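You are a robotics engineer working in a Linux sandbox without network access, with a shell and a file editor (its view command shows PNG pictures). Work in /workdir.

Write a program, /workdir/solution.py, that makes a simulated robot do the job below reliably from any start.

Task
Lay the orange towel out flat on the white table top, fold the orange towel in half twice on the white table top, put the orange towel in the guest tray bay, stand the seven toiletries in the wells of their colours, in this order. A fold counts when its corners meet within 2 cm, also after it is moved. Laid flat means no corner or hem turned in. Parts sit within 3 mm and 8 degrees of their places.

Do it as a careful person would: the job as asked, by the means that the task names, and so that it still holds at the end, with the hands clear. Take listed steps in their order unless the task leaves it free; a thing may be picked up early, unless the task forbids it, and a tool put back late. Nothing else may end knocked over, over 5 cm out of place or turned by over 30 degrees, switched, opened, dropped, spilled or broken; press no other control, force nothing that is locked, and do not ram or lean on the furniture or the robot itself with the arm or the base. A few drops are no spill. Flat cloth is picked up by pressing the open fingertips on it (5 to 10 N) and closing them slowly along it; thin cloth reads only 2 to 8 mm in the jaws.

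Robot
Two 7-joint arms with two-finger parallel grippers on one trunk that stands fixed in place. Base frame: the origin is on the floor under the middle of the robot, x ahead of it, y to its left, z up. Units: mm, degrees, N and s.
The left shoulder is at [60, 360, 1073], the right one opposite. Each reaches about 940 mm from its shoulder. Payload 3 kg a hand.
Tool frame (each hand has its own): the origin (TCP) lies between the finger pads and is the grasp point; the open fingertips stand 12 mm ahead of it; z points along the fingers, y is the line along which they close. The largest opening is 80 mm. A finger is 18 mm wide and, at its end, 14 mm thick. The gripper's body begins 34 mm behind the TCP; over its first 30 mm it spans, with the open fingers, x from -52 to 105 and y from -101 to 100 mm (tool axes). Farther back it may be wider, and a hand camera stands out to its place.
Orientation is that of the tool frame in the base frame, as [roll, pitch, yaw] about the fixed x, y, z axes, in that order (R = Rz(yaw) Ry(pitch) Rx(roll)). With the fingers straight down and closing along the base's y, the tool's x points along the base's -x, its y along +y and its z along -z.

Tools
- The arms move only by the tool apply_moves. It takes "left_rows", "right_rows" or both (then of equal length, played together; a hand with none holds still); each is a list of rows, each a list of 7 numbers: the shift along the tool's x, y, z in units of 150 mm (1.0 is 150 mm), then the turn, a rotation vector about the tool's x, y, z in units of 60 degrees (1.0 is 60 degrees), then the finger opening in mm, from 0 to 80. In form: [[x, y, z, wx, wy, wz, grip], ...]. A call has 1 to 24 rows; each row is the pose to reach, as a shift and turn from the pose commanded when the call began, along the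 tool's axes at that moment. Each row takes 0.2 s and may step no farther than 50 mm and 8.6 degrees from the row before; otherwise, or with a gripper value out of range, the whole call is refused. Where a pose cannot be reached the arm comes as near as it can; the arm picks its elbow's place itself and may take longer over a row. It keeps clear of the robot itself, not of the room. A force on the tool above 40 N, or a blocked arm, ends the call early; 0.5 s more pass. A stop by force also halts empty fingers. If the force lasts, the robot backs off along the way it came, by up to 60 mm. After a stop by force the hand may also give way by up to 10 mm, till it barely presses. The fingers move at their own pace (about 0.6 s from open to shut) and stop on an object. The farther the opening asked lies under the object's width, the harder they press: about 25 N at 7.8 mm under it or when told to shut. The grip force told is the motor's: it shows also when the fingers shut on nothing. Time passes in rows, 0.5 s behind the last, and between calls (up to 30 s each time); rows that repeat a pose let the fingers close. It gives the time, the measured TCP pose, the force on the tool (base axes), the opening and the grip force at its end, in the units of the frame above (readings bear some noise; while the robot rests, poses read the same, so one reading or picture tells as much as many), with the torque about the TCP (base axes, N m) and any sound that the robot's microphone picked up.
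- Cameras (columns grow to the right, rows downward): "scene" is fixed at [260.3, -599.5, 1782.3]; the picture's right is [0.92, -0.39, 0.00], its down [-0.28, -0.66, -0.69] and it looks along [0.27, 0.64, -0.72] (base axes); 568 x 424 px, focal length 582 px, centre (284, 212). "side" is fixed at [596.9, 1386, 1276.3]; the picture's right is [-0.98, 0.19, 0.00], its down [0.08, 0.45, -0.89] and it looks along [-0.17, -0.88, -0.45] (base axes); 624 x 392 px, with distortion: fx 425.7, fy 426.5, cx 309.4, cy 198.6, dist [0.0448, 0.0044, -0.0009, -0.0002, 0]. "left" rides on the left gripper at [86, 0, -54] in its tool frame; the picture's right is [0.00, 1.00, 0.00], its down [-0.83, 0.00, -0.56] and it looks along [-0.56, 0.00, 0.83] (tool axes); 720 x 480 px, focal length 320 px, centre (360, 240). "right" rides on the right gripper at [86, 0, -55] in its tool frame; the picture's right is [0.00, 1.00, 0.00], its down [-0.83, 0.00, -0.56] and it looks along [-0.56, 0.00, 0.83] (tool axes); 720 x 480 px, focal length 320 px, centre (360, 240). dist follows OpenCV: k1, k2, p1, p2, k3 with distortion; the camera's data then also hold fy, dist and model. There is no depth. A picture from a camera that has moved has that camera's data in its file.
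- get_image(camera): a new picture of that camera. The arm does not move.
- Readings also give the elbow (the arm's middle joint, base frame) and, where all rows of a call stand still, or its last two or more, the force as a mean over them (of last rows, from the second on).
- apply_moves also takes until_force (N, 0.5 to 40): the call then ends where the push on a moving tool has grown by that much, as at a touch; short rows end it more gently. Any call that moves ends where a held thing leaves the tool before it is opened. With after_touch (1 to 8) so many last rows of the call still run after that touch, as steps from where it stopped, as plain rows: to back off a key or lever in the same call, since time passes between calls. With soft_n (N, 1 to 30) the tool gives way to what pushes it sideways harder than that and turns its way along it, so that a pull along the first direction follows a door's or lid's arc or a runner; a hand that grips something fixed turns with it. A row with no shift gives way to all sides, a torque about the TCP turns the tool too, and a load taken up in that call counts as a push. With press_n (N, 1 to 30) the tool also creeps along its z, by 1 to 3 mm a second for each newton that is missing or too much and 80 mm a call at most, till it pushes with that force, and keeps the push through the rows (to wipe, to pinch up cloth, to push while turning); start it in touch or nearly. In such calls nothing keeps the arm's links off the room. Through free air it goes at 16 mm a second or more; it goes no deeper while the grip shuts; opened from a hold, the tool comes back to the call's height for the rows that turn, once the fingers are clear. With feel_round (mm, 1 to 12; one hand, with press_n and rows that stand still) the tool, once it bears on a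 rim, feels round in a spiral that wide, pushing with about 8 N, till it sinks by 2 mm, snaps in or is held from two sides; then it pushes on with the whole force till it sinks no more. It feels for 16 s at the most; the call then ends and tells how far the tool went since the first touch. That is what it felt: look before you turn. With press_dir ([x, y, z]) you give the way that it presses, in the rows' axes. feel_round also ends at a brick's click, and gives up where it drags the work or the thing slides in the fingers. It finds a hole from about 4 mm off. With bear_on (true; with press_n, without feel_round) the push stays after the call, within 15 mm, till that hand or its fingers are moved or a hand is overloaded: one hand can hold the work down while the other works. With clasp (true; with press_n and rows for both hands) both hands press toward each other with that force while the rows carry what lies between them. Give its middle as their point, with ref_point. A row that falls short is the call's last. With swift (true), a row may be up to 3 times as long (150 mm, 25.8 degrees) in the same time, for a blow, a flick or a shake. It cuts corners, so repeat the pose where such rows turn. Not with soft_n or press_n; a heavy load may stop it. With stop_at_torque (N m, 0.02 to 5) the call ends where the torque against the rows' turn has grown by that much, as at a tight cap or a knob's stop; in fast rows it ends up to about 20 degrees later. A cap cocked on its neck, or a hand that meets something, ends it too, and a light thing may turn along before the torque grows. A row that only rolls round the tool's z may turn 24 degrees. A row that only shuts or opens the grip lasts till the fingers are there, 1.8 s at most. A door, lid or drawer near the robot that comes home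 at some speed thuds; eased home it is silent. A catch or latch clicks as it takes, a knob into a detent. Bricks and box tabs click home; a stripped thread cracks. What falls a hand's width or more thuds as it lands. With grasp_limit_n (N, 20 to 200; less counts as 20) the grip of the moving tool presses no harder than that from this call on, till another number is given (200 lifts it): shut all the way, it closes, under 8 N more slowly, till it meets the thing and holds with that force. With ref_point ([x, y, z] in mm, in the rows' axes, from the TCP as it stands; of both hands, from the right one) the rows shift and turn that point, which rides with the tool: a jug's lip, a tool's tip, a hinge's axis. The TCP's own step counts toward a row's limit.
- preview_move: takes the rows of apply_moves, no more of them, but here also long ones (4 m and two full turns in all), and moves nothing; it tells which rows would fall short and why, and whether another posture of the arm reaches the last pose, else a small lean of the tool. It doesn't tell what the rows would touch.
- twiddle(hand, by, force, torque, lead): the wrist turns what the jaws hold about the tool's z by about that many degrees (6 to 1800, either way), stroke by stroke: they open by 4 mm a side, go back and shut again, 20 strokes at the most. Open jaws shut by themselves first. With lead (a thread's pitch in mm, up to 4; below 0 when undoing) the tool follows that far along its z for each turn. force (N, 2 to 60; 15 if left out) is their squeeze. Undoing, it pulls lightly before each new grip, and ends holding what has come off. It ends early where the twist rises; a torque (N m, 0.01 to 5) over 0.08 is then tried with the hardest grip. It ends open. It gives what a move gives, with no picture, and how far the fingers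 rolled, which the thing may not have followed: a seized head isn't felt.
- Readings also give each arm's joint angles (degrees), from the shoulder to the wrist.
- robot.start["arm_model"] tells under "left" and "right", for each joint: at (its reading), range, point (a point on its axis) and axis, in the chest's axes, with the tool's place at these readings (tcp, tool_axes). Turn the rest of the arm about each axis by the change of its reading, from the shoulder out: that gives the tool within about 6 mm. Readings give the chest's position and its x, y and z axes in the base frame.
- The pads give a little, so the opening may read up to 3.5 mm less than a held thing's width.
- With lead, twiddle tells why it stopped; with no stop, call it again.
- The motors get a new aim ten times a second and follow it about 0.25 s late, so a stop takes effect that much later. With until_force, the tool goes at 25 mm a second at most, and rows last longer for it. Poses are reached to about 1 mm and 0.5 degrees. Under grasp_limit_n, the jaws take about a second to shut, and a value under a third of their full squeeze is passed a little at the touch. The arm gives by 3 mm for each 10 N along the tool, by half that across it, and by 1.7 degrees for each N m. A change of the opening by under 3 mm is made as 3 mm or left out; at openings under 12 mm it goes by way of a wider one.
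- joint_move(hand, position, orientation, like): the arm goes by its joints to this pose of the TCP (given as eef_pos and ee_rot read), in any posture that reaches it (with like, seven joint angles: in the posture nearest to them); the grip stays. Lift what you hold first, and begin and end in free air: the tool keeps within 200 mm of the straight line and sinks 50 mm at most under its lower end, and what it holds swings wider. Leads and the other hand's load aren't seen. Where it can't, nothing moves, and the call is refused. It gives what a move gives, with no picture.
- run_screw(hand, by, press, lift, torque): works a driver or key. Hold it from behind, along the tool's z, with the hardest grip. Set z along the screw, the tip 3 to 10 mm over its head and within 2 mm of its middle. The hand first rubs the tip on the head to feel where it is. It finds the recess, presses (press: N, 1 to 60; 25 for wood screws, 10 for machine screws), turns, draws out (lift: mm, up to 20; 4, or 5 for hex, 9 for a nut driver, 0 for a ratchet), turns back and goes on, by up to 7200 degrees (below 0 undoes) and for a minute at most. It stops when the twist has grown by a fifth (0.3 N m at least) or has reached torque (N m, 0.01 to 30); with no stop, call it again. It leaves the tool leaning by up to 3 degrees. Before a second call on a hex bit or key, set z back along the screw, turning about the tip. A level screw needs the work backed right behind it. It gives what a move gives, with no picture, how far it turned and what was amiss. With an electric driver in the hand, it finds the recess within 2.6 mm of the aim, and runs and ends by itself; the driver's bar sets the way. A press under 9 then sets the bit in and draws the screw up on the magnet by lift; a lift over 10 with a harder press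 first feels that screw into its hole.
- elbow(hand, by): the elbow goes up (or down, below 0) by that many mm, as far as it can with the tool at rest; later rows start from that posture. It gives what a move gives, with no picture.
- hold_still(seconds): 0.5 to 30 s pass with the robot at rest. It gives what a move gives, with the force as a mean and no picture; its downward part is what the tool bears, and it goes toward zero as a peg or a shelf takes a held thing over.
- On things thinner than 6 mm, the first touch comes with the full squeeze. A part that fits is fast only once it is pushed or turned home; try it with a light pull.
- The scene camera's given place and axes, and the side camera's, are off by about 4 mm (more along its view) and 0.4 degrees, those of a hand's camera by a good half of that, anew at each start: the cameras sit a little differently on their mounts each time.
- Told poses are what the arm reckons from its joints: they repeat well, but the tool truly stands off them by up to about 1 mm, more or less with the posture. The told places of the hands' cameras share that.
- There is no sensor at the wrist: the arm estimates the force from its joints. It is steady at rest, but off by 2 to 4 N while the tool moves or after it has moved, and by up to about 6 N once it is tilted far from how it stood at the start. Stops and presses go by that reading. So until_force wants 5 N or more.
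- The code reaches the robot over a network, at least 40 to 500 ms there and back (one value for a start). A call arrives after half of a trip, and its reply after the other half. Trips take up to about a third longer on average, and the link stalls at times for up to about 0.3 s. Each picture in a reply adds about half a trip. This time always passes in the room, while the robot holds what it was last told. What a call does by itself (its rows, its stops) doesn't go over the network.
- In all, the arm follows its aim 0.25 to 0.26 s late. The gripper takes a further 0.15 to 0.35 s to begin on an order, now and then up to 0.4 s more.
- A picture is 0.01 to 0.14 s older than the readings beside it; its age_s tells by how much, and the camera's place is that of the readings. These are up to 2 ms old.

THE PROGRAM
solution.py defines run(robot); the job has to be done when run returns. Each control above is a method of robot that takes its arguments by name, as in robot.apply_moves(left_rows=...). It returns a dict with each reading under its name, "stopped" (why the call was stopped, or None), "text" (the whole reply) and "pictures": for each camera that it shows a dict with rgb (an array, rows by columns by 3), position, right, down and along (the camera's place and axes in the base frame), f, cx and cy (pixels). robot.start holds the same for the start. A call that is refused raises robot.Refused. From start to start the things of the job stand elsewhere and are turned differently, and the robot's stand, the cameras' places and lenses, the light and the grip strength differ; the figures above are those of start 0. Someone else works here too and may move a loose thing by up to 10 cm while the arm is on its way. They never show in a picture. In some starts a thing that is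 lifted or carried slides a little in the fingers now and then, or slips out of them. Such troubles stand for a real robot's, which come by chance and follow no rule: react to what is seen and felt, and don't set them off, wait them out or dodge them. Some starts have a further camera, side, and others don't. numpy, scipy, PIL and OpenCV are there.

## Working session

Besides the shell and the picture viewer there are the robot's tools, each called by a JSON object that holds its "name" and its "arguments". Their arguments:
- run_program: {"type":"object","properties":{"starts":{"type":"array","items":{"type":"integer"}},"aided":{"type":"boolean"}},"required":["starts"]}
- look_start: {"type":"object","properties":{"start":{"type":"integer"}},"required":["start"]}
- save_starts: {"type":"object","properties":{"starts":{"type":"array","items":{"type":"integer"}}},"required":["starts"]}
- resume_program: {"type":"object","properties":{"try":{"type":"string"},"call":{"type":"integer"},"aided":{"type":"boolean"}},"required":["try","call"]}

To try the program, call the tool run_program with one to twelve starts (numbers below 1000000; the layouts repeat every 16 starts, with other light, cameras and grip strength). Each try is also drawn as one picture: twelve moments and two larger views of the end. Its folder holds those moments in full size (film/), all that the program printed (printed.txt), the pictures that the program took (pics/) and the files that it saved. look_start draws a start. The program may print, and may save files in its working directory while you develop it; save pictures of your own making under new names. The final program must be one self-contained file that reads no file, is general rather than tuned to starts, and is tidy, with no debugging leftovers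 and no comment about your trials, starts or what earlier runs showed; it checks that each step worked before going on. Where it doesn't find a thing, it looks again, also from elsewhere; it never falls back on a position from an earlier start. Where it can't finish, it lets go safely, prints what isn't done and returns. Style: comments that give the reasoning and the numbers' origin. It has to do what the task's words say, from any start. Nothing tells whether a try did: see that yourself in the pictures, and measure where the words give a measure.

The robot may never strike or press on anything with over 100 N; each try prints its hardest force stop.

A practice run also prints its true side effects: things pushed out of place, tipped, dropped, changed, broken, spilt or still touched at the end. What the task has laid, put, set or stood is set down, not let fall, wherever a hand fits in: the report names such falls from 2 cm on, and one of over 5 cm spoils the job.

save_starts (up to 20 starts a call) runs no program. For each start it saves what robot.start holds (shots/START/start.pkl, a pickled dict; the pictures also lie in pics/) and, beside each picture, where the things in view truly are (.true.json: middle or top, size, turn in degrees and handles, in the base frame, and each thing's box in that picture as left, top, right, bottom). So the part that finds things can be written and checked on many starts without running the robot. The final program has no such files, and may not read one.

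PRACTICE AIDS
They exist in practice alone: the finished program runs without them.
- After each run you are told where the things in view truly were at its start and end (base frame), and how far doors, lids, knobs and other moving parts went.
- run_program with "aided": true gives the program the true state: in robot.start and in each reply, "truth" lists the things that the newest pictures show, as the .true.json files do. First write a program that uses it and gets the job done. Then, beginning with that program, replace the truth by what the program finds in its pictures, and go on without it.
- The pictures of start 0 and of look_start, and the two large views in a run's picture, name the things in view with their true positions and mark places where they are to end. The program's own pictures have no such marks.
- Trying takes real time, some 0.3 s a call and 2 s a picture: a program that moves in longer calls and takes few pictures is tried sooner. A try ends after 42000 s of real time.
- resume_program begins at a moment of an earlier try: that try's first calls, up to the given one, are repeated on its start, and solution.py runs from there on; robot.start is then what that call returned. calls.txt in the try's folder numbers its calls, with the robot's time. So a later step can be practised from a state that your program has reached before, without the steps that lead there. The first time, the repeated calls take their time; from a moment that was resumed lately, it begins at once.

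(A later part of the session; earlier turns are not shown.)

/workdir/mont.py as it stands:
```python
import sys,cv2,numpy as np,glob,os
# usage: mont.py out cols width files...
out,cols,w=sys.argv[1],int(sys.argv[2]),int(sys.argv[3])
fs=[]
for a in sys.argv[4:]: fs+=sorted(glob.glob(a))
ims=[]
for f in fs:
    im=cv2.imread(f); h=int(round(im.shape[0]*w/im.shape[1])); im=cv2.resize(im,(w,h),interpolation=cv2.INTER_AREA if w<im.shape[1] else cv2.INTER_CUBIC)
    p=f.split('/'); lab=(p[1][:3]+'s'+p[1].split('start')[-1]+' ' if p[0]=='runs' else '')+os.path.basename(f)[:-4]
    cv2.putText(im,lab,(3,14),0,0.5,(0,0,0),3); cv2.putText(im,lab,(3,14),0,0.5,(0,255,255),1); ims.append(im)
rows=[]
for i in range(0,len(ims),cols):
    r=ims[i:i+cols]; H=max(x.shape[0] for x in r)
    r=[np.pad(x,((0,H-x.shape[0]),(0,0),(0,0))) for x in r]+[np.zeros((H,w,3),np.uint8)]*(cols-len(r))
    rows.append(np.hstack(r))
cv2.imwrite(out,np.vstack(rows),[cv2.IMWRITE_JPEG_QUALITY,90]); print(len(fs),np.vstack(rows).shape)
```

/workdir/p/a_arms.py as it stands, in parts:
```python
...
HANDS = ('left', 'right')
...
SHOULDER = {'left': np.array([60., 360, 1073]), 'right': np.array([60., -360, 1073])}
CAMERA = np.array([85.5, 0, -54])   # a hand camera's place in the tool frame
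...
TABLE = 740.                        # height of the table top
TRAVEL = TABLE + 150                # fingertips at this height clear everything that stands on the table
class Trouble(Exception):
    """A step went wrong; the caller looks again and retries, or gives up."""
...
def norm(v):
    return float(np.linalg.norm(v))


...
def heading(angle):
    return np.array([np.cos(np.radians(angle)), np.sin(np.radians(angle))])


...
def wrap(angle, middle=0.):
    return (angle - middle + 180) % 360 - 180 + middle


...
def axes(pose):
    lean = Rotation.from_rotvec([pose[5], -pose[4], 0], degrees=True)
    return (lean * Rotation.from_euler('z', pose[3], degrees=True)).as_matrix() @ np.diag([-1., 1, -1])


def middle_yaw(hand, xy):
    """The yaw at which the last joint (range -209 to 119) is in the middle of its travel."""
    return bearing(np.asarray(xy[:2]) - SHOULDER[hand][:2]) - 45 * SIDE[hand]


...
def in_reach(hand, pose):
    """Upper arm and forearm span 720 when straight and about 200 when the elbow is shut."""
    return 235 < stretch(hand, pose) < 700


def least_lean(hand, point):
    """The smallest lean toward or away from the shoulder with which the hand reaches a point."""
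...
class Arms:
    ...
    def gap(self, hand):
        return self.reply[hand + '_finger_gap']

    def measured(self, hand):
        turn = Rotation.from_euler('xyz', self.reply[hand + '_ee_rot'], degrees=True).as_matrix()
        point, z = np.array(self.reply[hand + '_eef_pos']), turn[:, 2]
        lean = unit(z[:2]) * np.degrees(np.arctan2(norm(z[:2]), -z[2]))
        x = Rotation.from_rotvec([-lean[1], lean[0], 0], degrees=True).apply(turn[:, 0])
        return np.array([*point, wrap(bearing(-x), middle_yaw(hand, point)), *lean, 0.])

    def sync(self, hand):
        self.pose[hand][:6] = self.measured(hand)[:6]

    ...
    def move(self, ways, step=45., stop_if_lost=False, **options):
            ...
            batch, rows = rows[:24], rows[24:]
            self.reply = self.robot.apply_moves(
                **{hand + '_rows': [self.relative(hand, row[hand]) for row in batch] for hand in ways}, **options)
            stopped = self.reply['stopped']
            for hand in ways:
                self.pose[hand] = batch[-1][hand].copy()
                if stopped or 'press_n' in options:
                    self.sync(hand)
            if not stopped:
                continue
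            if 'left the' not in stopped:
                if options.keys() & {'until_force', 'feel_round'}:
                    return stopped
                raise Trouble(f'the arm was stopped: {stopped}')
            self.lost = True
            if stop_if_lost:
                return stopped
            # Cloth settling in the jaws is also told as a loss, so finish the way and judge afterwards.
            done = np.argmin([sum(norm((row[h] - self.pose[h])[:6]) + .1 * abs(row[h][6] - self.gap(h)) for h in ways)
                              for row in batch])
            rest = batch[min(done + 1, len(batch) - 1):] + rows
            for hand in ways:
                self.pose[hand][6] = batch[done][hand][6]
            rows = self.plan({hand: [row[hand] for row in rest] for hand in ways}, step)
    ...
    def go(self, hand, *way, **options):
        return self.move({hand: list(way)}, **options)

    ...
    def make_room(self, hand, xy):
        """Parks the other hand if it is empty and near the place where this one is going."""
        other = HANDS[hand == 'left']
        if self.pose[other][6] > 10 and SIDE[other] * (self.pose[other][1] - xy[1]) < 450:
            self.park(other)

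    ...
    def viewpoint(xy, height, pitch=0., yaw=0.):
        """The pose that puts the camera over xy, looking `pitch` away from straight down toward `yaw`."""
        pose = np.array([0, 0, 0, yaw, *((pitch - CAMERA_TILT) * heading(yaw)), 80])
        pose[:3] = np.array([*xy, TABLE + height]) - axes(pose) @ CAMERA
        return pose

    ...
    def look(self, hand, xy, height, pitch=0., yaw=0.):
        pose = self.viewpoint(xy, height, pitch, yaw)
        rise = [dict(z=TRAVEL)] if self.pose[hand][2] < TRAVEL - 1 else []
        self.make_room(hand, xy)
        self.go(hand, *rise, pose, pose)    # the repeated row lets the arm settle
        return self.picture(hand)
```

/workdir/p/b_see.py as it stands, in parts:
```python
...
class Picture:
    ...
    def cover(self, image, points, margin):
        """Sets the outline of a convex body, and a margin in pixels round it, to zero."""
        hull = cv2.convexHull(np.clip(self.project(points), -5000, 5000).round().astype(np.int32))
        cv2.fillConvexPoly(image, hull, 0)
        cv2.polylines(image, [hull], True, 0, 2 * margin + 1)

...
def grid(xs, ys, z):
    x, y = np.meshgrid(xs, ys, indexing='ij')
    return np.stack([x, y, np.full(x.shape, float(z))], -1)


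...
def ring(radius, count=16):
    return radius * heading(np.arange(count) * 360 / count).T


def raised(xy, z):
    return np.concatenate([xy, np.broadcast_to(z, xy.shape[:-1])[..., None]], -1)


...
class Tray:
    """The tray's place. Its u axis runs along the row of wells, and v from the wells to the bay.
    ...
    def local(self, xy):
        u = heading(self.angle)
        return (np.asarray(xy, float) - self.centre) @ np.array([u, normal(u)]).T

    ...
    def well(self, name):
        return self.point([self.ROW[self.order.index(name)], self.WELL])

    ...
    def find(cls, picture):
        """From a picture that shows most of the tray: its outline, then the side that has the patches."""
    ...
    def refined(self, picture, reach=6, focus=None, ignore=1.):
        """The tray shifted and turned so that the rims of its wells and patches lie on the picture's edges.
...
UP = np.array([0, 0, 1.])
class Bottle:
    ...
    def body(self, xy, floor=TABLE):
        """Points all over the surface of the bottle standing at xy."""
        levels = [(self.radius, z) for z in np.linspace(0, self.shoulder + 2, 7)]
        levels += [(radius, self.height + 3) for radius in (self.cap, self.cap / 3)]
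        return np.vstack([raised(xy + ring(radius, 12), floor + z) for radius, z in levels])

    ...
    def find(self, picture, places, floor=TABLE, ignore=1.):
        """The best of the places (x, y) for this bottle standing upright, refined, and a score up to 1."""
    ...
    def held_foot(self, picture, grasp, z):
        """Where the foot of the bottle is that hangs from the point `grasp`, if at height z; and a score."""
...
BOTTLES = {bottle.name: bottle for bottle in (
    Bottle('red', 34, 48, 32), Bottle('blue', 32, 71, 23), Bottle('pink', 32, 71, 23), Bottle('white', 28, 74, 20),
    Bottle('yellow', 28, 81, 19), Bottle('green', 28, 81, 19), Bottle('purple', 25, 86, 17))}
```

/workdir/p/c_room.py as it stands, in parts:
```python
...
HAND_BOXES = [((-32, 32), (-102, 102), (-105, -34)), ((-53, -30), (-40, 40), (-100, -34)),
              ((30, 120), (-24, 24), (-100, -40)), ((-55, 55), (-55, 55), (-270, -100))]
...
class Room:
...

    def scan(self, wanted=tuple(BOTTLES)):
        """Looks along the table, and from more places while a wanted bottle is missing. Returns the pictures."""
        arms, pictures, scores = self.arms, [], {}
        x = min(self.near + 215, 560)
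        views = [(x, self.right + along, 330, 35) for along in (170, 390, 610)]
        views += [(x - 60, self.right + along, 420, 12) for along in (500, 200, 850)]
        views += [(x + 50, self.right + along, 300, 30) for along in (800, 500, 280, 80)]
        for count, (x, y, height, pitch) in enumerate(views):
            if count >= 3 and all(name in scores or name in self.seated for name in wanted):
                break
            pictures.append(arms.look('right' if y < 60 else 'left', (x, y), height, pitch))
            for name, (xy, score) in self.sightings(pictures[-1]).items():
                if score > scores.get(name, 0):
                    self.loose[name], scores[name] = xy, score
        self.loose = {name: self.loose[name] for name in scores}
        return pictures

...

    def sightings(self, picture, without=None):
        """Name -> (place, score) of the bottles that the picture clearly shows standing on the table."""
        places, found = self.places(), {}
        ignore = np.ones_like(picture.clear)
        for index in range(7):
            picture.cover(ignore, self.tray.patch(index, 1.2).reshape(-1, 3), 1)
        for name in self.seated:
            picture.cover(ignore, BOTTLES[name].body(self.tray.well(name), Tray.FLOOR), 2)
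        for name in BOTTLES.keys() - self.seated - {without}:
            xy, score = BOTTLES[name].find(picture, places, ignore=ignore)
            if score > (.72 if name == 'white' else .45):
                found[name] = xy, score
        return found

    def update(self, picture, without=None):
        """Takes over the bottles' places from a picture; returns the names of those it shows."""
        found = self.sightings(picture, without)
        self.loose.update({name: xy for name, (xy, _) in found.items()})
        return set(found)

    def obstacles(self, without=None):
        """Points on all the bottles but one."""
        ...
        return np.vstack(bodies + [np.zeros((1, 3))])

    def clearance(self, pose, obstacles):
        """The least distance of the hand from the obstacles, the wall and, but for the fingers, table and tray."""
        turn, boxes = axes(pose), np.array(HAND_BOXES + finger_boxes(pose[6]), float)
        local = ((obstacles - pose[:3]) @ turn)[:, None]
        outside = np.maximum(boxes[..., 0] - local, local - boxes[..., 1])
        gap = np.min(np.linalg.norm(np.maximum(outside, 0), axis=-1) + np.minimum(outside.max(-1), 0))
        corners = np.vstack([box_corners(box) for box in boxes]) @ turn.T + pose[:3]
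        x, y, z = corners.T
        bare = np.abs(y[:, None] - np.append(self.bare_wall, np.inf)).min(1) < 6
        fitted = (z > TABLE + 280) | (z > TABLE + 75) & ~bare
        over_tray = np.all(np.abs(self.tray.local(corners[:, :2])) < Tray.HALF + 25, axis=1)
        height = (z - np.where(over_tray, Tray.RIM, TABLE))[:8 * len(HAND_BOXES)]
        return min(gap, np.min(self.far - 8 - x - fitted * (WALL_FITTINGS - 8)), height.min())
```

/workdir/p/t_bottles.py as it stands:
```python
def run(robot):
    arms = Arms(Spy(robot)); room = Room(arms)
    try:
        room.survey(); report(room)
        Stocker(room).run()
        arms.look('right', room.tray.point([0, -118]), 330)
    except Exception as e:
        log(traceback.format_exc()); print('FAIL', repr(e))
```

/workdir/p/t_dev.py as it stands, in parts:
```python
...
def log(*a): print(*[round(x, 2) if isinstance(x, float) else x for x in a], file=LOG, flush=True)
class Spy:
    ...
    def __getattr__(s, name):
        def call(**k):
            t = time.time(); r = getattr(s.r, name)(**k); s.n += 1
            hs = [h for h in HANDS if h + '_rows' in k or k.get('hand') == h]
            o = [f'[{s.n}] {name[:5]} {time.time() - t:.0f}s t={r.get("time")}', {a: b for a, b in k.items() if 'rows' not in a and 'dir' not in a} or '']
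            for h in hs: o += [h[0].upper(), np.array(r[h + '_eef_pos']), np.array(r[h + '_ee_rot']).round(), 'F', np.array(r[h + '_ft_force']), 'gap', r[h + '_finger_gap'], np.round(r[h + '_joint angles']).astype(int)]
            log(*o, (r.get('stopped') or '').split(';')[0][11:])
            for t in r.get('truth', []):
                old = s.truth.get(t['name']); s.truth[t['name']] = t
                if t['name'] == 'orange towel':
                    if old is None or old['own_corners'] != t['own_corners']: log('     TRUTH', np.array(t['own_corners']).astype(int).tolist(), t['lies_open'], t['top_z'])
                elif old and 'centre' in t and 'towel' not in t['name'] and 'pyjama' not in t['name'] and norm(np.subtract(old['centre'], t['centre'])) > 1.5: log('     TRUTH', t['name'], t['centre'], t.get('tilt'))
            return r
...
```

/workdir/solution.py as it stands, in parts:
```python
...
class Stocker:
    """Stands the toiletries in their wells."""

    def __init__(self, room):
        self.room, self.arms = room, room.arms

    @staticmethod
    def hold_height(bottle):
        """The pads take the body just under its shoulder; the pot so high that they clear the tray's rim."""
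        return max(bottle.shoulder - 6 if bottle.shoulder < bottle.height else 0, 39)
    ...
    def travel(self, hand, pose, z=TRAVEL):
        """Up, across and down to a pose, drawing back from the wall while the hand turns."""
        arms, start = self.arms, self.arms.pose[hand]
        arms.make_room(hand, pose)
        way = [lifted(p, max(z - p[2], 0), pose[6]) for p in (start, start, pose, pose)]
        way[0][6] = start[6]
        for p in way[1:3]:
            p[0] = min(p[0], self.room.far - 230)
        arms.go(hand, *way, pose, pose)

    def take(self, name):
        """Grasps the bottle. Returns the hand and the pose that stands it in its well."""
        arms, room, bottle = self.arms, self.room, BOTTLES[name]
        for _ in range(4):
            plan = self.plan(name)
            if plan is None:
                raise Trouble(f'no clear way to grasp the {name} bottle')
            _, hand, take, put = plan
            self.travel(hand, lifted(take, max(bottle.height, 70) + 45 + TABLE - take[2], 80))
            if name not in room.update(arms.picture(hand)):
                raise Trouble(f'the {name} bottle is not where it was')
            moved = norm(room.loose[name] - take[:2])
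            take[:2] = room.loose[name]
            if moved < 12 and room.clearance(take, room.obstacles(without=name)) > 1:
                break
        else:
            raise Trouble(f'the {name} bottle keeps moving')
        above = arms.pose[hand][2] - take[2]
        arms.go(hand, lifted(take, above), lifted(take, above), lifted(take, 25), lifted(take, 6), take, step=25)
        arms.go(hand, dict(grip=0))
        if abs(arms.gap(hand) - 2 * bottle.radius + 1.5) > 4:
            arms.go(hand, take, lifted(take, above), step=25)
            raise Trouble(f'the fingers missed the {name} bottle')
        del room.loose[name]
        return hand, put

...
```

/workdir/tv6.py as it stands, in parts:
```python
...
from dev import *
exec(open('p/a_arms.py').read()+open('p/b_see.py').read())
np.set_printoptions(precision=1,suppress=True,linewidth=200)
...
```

```bash
cd /workdir && python3 mont.py v/m.jpg 3 520 runs/025_start38/pics/016_right.png runs/025_start38/pics/021_right.png runs/025_start38/pics/030_right.png runs/025_start38/pics/035_right.png runs/025_start38/pics/042_right.png runs/025_start38/pics/048_right.png
```

```text
6 (694, 1560, 3)
```

View /workdir/v/m.jpg

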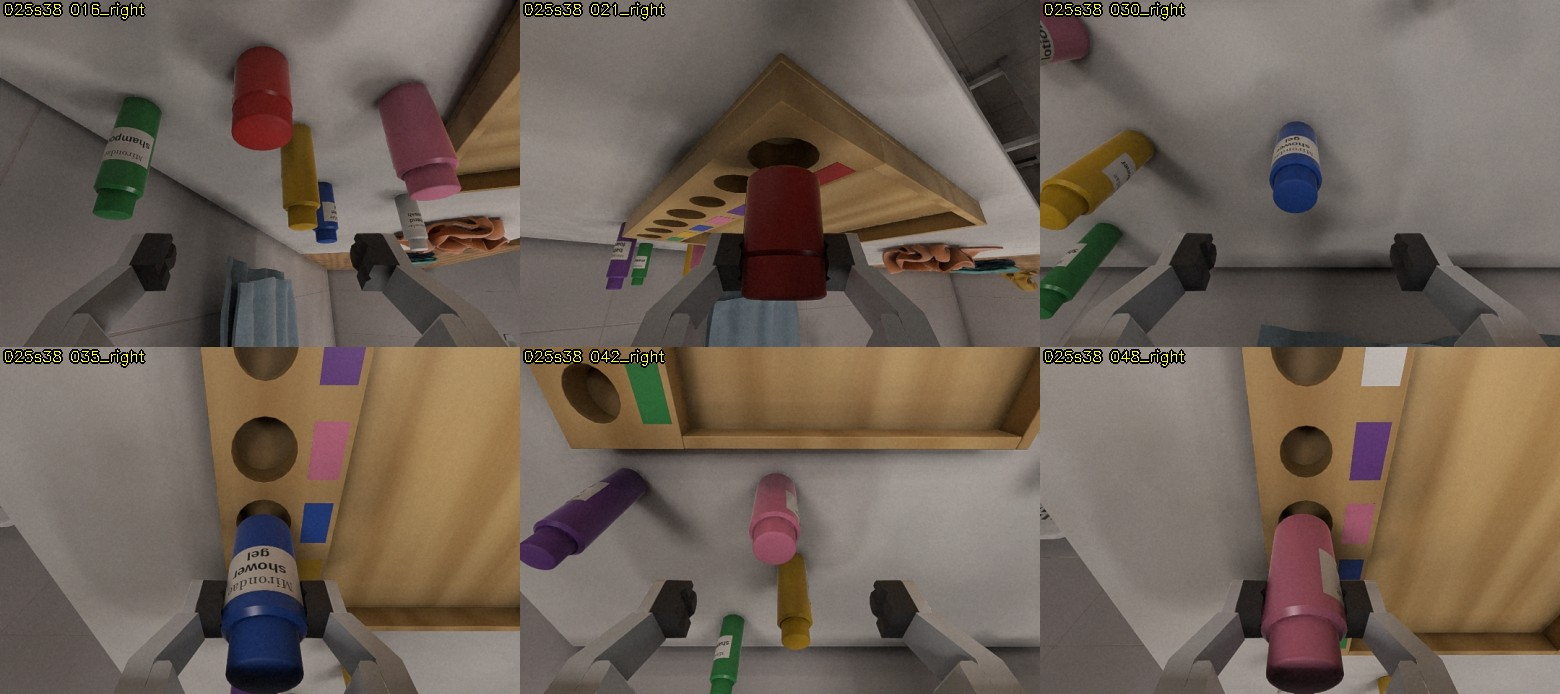

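```bash
cd /workdir && python3 - <<'EOF'
import re
a=open('p/a_arms.py').read()
a=a.replace("""        pose = self.viewpoint(xy, height, pitch, yaw)
        rise =""","""        pose = self.viewpoint(xy, height, pitch, yaw)
        if self.pose[hand][6] == 0:         # a hand that holds something stays shut
            pose[6] = 0
        rise =""")
a=a.replace("""            if not stopped:
                continue
""","""            if not stopped:
                if any(norm((self.measured(hand) - self.pose[hand])[:3]) > 20 for hand in ways):
                    log(self.reply['text'])
                    for hand in ways:
                        self.sync(hand)
                    raise Trouble('the arm fell short of its aim')
                continue
""")
open('p/a_arms.py','w').write(a)
c=open('p/c_room.py').read()
c=c.replace("""        height = (z - np.where(over_tray, Tray.RIM, TABLE))[:8 * len(HAND_BOXES)]""",
"""        height = (z - np.where(over_tray, Tray.RIM + 15, TABLE))[:8 * len(HAND_BOXES)]   # the towel tops the rim""")
c=c.replace("""    def scan(self, wanted""","""    def find_tray(self):
        \"\"\"Looks for the tray again, where it was and then round about.\"\"\"
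        for shift in ((0, 0), (0, -120), (0, 120), (100, 0)):
            x, y = self.tray.centre + shift
            tray = Tray.find(self.arms.look('right' if y < 60 else 'left', (max(x - 110, 380), y), 480, 12))
            if tray is not None:
                self.tray = tray
                return
        raise Trouble('the tray was not found')

    def scan(self, wanted""")
open('p/c_room.py','w').write(c)
EOF
cat > p/e_bottles.py <<'EOF'


# ---------------------------------------------------------------- standing the bottles in their wells

PITCHES = (0, 12, -15, 22, -25, 30, -35, -45, -55)      # of the hand about its closing line; the camera rises below 0
WELL_DEPTH = Tray.RIM - Tray.FLOOR


def lifted(pose, by, grip=None):
    pose = pose + by * np.eye(7)[2]
    pose[6] = pose[6] if grip is None else grip
    return pose


class Stocker:
    """Stands the toiletries in their wells."""

    def __init__(self, room):
        self.room, self.arms = room, room.arms
        self.held = None        # (hand, bottle, pitch) while a bottle is in the fingers

    @staticmethod
    def hold_height(bottle):
        """The pads take the body at its shoulder, so that the hand, 34 higher, clears the seated neighbours."""
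        return 44 if bottle.shoulder == bottle.height else max(bottle.shoulder - 6, 58)

    def best_pose(self, hand, bottle, foot, pitch, spare, obstacles):
        """(cost, pose) of the best turn about the upright for holding a bottle there; `spare` is the extra opening."""
        best, point = (np.inf, None), foot + self.hold_height(bottle) * UP
        for yaw in 10 * np.round(middle_yaw(hand, point) / 10) + np.arange(-140, 141, 10.):
            pose = np.array([*point, yaw, *(pitch * heading(yaw)), 2 * bottle.radius + spare])
            cost = abs(wrap(yaw)) / 30          # the wrist is most at ease with the camera on the robot's side
            if cost >= best[0] or not (in_reach(hand, pose) and in_reach(hand, lifted(pose, 90))):
                continue
            room = min(self.room.clearance(lifted(pose, by), obstacles) for by in (0, 30))
            # Nothing should stand between the camera and the bottle's foot.
            sight = point + axes(pose) @ CAMERA - foot
            share = np.clip((obstacles - foot - 30 * UP) @ sight / (sight @ sight), 0, 1)
            view = np.linalg.norm(obstacles - foot - 30 * UP - np.outer(share, sight), axis=1).min()
            cost += 2 * max(.7 * spare - room, 0) + max(13 - view, 0)
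            if room > 2 and cost < best[0]:
                best = cost, pose
        return best

    def take_pose(self, hand, name, pitch):
        room = self.room
        return self.best_pose(hand, BOTTLES[name], raised(room.loose[name], TABLE), pitch, 20, room.obstacles(name))

    def put_pose(self, hand, name, pitch, obstacles):
        return self.best_pose(hand, BOTTLES[name], raised(self.room.tray.well(name), Tray.FLOOR), pitch, 10, obstacles)

    def blocks(self, name):
        """Whether this bottle, once seated, would keep the hand from an empty well nearby."""
        room, order = self.room, self.room.tray.order
        seated = np.vstack([BOTTLES[n].body(room.tray.well(n), Tray.FLOOR) for n in room.seated | {name}])
        return not all(any(self.put_pose(hand, other, pitch, seated)[1] is not None for pitch in PITCHES for hand in HANDS)
                       for other in set(order) - room.seated if 0 < abs(order.index(other) - order.index(name)) < 3)

    def choose(self):
        """(name, hand, pitch) of the bottle that is easiest to take straight to its well, or None."""
        room, best = self.room, (np.inf, None)
        names = [name for name in room.loose if not self.blocks(name)]
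        for pitch, name, hand in itertools.product(PITCHES, names, HANDS):
            cost = abs(pitch) / 2 + abs(room.loose[name][1] - SHOULDER[hand][1]) / 100
            if cost < best[0]:
                cost += self.take_pose(hand, name, pitch)[0]
            if cost < best[0]:
                cost += self.put_pose(hand, name, pitch, room.obstacles(name))[0]
            if cost < best[0]:
                best = cost, (name, hand, pitch)
        return best[1]

    def travel(self, hand, pose):
        """Up, across and down to a pose, drawing back from the wall while the hand turns."""
        arms, start = self.arms, self.arms.pose[hand]
        z = TRAVEL + (20 if self.held else 0)       # a held bottle hangs up to 65 under the TCP
        arms.make_room(hand, pose)
        way = [lifted(p, max(z - p[2], 0), pose[6]) for p in (start, start, pose, pose)]
        way[0][6] = start[6]
        for p in way[1:3]:
            p[0] = min(p[0], self.room.far - 230)
            if not in_reach(hand, p):
                p[4:6] = least_lean(hand, p)
        self.carry(hand, *way, pose, pose)

    def carry(self, hand, *way, **options):
        stopped = self.arms.go(hand, *way, stop_if_lost=True, **options)
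        if self.held and self.arms.gap(hand) < self.held[1].cap:
            self.held = None
            raise Trouble('a bottle slipped out of the fingers')
        return stopped

    def take(self, name, hand, pitch):
        arms, room, bottle = self.arms, self.room, BOTTLES[name]
        for _ in range(4):
            take = self.take_pose(hand, name, pitch)[1]
            if take is None:
                raise Trouble(f'no clear way to grasp the {name} bottle')
            above = TABLE + 120 - take[2]           # the fingertips stay 20 over the tallest bottle
            self.travel(hand, lifted(take, above, 80))
            if name not in room.update(arms.picture(hand)):
                raise Trouble(f'the {name} bottle is not where it was')
            moved = norm(room.loose[name] - take[:2])
            take[:2] = room.loose[name]
            if moved < 12 and room.clearance(take, room.obstacles(name)) > 1:
                break
        else:
            raise Trouble(f'the {name} bottle keeps moving')
        arms.go(hand, lifted(take, above), lifted(take, above), lifted(take, 25), lifted(take, 6), take, step=20)
        arms.go(hand, dict(grip=0))
        if abs(arms.gap(hand) - 2 * bottle.radius + 1) > 3.5:
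            arms.go(hand, take)
            arms.go(hand, lifted(take, above), step=25)
            raise Trouble(f'the fingers missed the {name} bottle')
        del room.loose[name]
        self.held = hand, bottle, pitch

    def let_go(self):
        hand, bottle, _ = self.held
        self.held = None
        here = self.arms.pose[hand]
        self.arms.go(hand, lifted(here, 1), lifted(here, 1, 2 * bottle.radius + 10))
        here = self.arms.pose[hand]
        self.arms.go(hand, here, lifted(here, 15), lifted(here, 50), lifted(here, 90), step=25)

    def foot_offset(self, z):
        """How far the held bottle's foot, taken to be at height z, must go to be over its well."""
        arms, room, (hand, bottle, _) = self.arms, self.room, self.held
        picture, grasp = arms.picture(hand), arms.measured(hand)[:3]
        foot, match = bottle.held_foot(picture, grasp, z)
        if match < .3:
            foot = grasp[:2]
        ignore = np.ones_like(picture.clear)
        picture.cover(ignore, np.vstack([bottle.body(foot, z), bottle.body(grasp[:2], z + 30)]), 3)
        for name in room.seated:
            picture.cover(ignore, BOTTLES[name].body(room.tray.well(name), Tray.FLOOR), 3)
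        tray = room.tray.refined(picture, 8, bottle.name, ignore)
        log('   foot', foot - grasp[:2], match, 'well', tray.well(bottle.name), tray.well(bottle.name) - room.tray.well(bottle.name), tray.match)
        if tray.match < .45:
            raise Trouble('the tray is not where it was')
        room.tray.centre += tray.well(bottle.name) - room.tray.well(bottle.name)
        return tray.well(bottle.name) - foot

    def insert(self):
        """Lowers the held bottle into its well, which has only 1 mm of play all round."""
        arms, room, (hand, bottle, pitch) = self.arms, self.room, self.held
        put = self.put_pose(hand, bottle.name, pitch, room.obstacles())[1]
        if put is None:
            raise Trouble(f'no clear way to the {bottle.name} well')
        put[6] = 0
        # From over the seated bottles first, since the tray may have been moved; then from close by.
        self.travel(hand, lifted(put, 100))
        self.foot_offset(Tray.FLOOR + 100)
        put[:2] = room.tray.well(bottle.name)
        self.carry(hand, lifted(put, 100), lifted(put, 60), *[lifted(put, WELL_DEPTH + 14)] * 2, step=25)
        put[:2] += self.foot_offset(Tray.RIM + 14)
        # On the rim, the foot's height is certain and so is the next picture's offset; small hops cover the rest.
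        for hop in [np.zeros(2)] * 2 + list(ring(1.4, 4)) + list(ring(2.4, 6)):
            put[:2] += hop
            self.carry(hand, *[lifted(put, max(arms.pose[hand][2] - put[2], WELL_DEPTH + 4))] * 2)
            self.carry(hand, lifted(put, -5), step=5, until_force=5)
            reached = arms.measured(hand)
            log('   short', reached[2] - put[2])
            if reached[2] - put[2] < .6 * WELL_DEPTH:
                self.let_go()
                room.seated.add(bottle.name)
                return
            put[:2] = reached[:2] + np.clip(self.foot_offset(Tray.RIM), -6, 6)
            self.carry(hand, lifted(arms.pose[hand], 5))
        raise Trouble(f'the {bottle.name} bottle did not go into its well')

    def set_down(self):
        """Stands the held bottle on a free spot of the table."""
        arms, room, (hand, bottle, pitch) = self.arms, self.room, self.held
        for spot in room.free_spots(arms.pose[hand][:2]):
            cost, pose = self.best_pose(hand, bottle, raised(spot, TABLE), pitch, 20, room.obstacles())
            if cost < 8:
                break
        else:
            raise Trouble('no free spot for a bottle')
        self.travel(hand, lifted(pose, 18, 0))
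        self.carry(hand, lifted(pose, -6, 0), step=5, until_force=5)
        self.let_go()
        room.loose[bottle.name] = spot

    def shift(self, names):
        """Moves one of these bottles to a free spot; returns its name."""
        for pitch, name, hand in itertools.product(PITCHES, names, HANDS):
            if self.take_pose(hand, name, pitch)[0] < 20:
                self.take(name, hand, pitch)
                self.set_down()
                return name
        raise Trouble('no bottle can be grasped')

    def run(self):
        room, shifted, troubles = self.room, set(), 0
        while len(room.seated) < len(BOTTLES) and troubles < 8:
            try:
                if self.held:
                    self.set_down()
                    room.find_tray()
                if BOTTLES.keys() - room.seated - room.loose.keys():
                    room.scan()
                choice = self.choose()
                log('choice', choice)
                if choice:
                    self.take(*choice)
                    self.insert()
                else:
                    shifted.add(self.shift(room.loose.keys() - shifted))
            except Trouble as trouble:
                print(trouble); log('TROUBLE', trouble)
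                troubles += 1
                room.loose = room.loose if self.held else {}
EOF
python3 - <<'EOF'
c=open('/workdir/p/c_room.py').read()
c=c.replace("""    def sightings(self""","""    def free_spots(self, near):
        \"\"\"Places for a bottle with room for the hand all round, the nearest first.\"\"\"
        spots = grid(np.arange(self.near + 60, self.far - 150, 30.), np.arange(self.right + 50, self.left - 50, 30.), 0)
        spots = spots[..., :2].reshape(-1, 2)
        spots = spots[np.any(np.abs(self.tray.local(spots)) > Tray.HALF + 60, axis=1)]
        crowd = np.linalg.norm(spots[:, None] - self.obstacles()[::5, :2], axis=-1).min(1)
        return spots[np.argsort(np.linalg.norm(spots - near, axis=1) + 8 * np.maximum(110 - crowd, 0))]

    def sightings(self""")
open('/workdir/p/c_room.py','w').write(c)
d=open('/workdir/p/t_dev.py').read()
d=d.replace("elif old and 'centre' in t and 'towel' not in t['name']","elif old and 'centre' in t and 'towel' not in t['name']")
open('/workdir/p/t_dev.py','w').write(d)
EOF
cat > build.sh <<'EOF'
#!/bin/bash
cd /workdir; cat p/a_arms.py p/b_see.py p/c_room.py p/e_bottles.py $(ls p/d_*.py 2>/dev/null) p/t_dev.py $1 > solution.py; python3 -m pyflakes solution.py 2>/dev/null; python3 -c "import ast;ast.parse(open('solution.py').read())"
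EOF
chmod +x build.sh; ./build.sh p/t_bottles.py; grep -n "pyjama" p/t_dev.py
```

```text
20:                elif old and 'centre' in t and 'towel' not in t['name'] and 'pyjama' not in t['name'] and norm(np.subtract(old['centre'], t['centre'])) > 1.5: log('     TRUTH', t['name'], t['centre'], t.get('tilt'))
```

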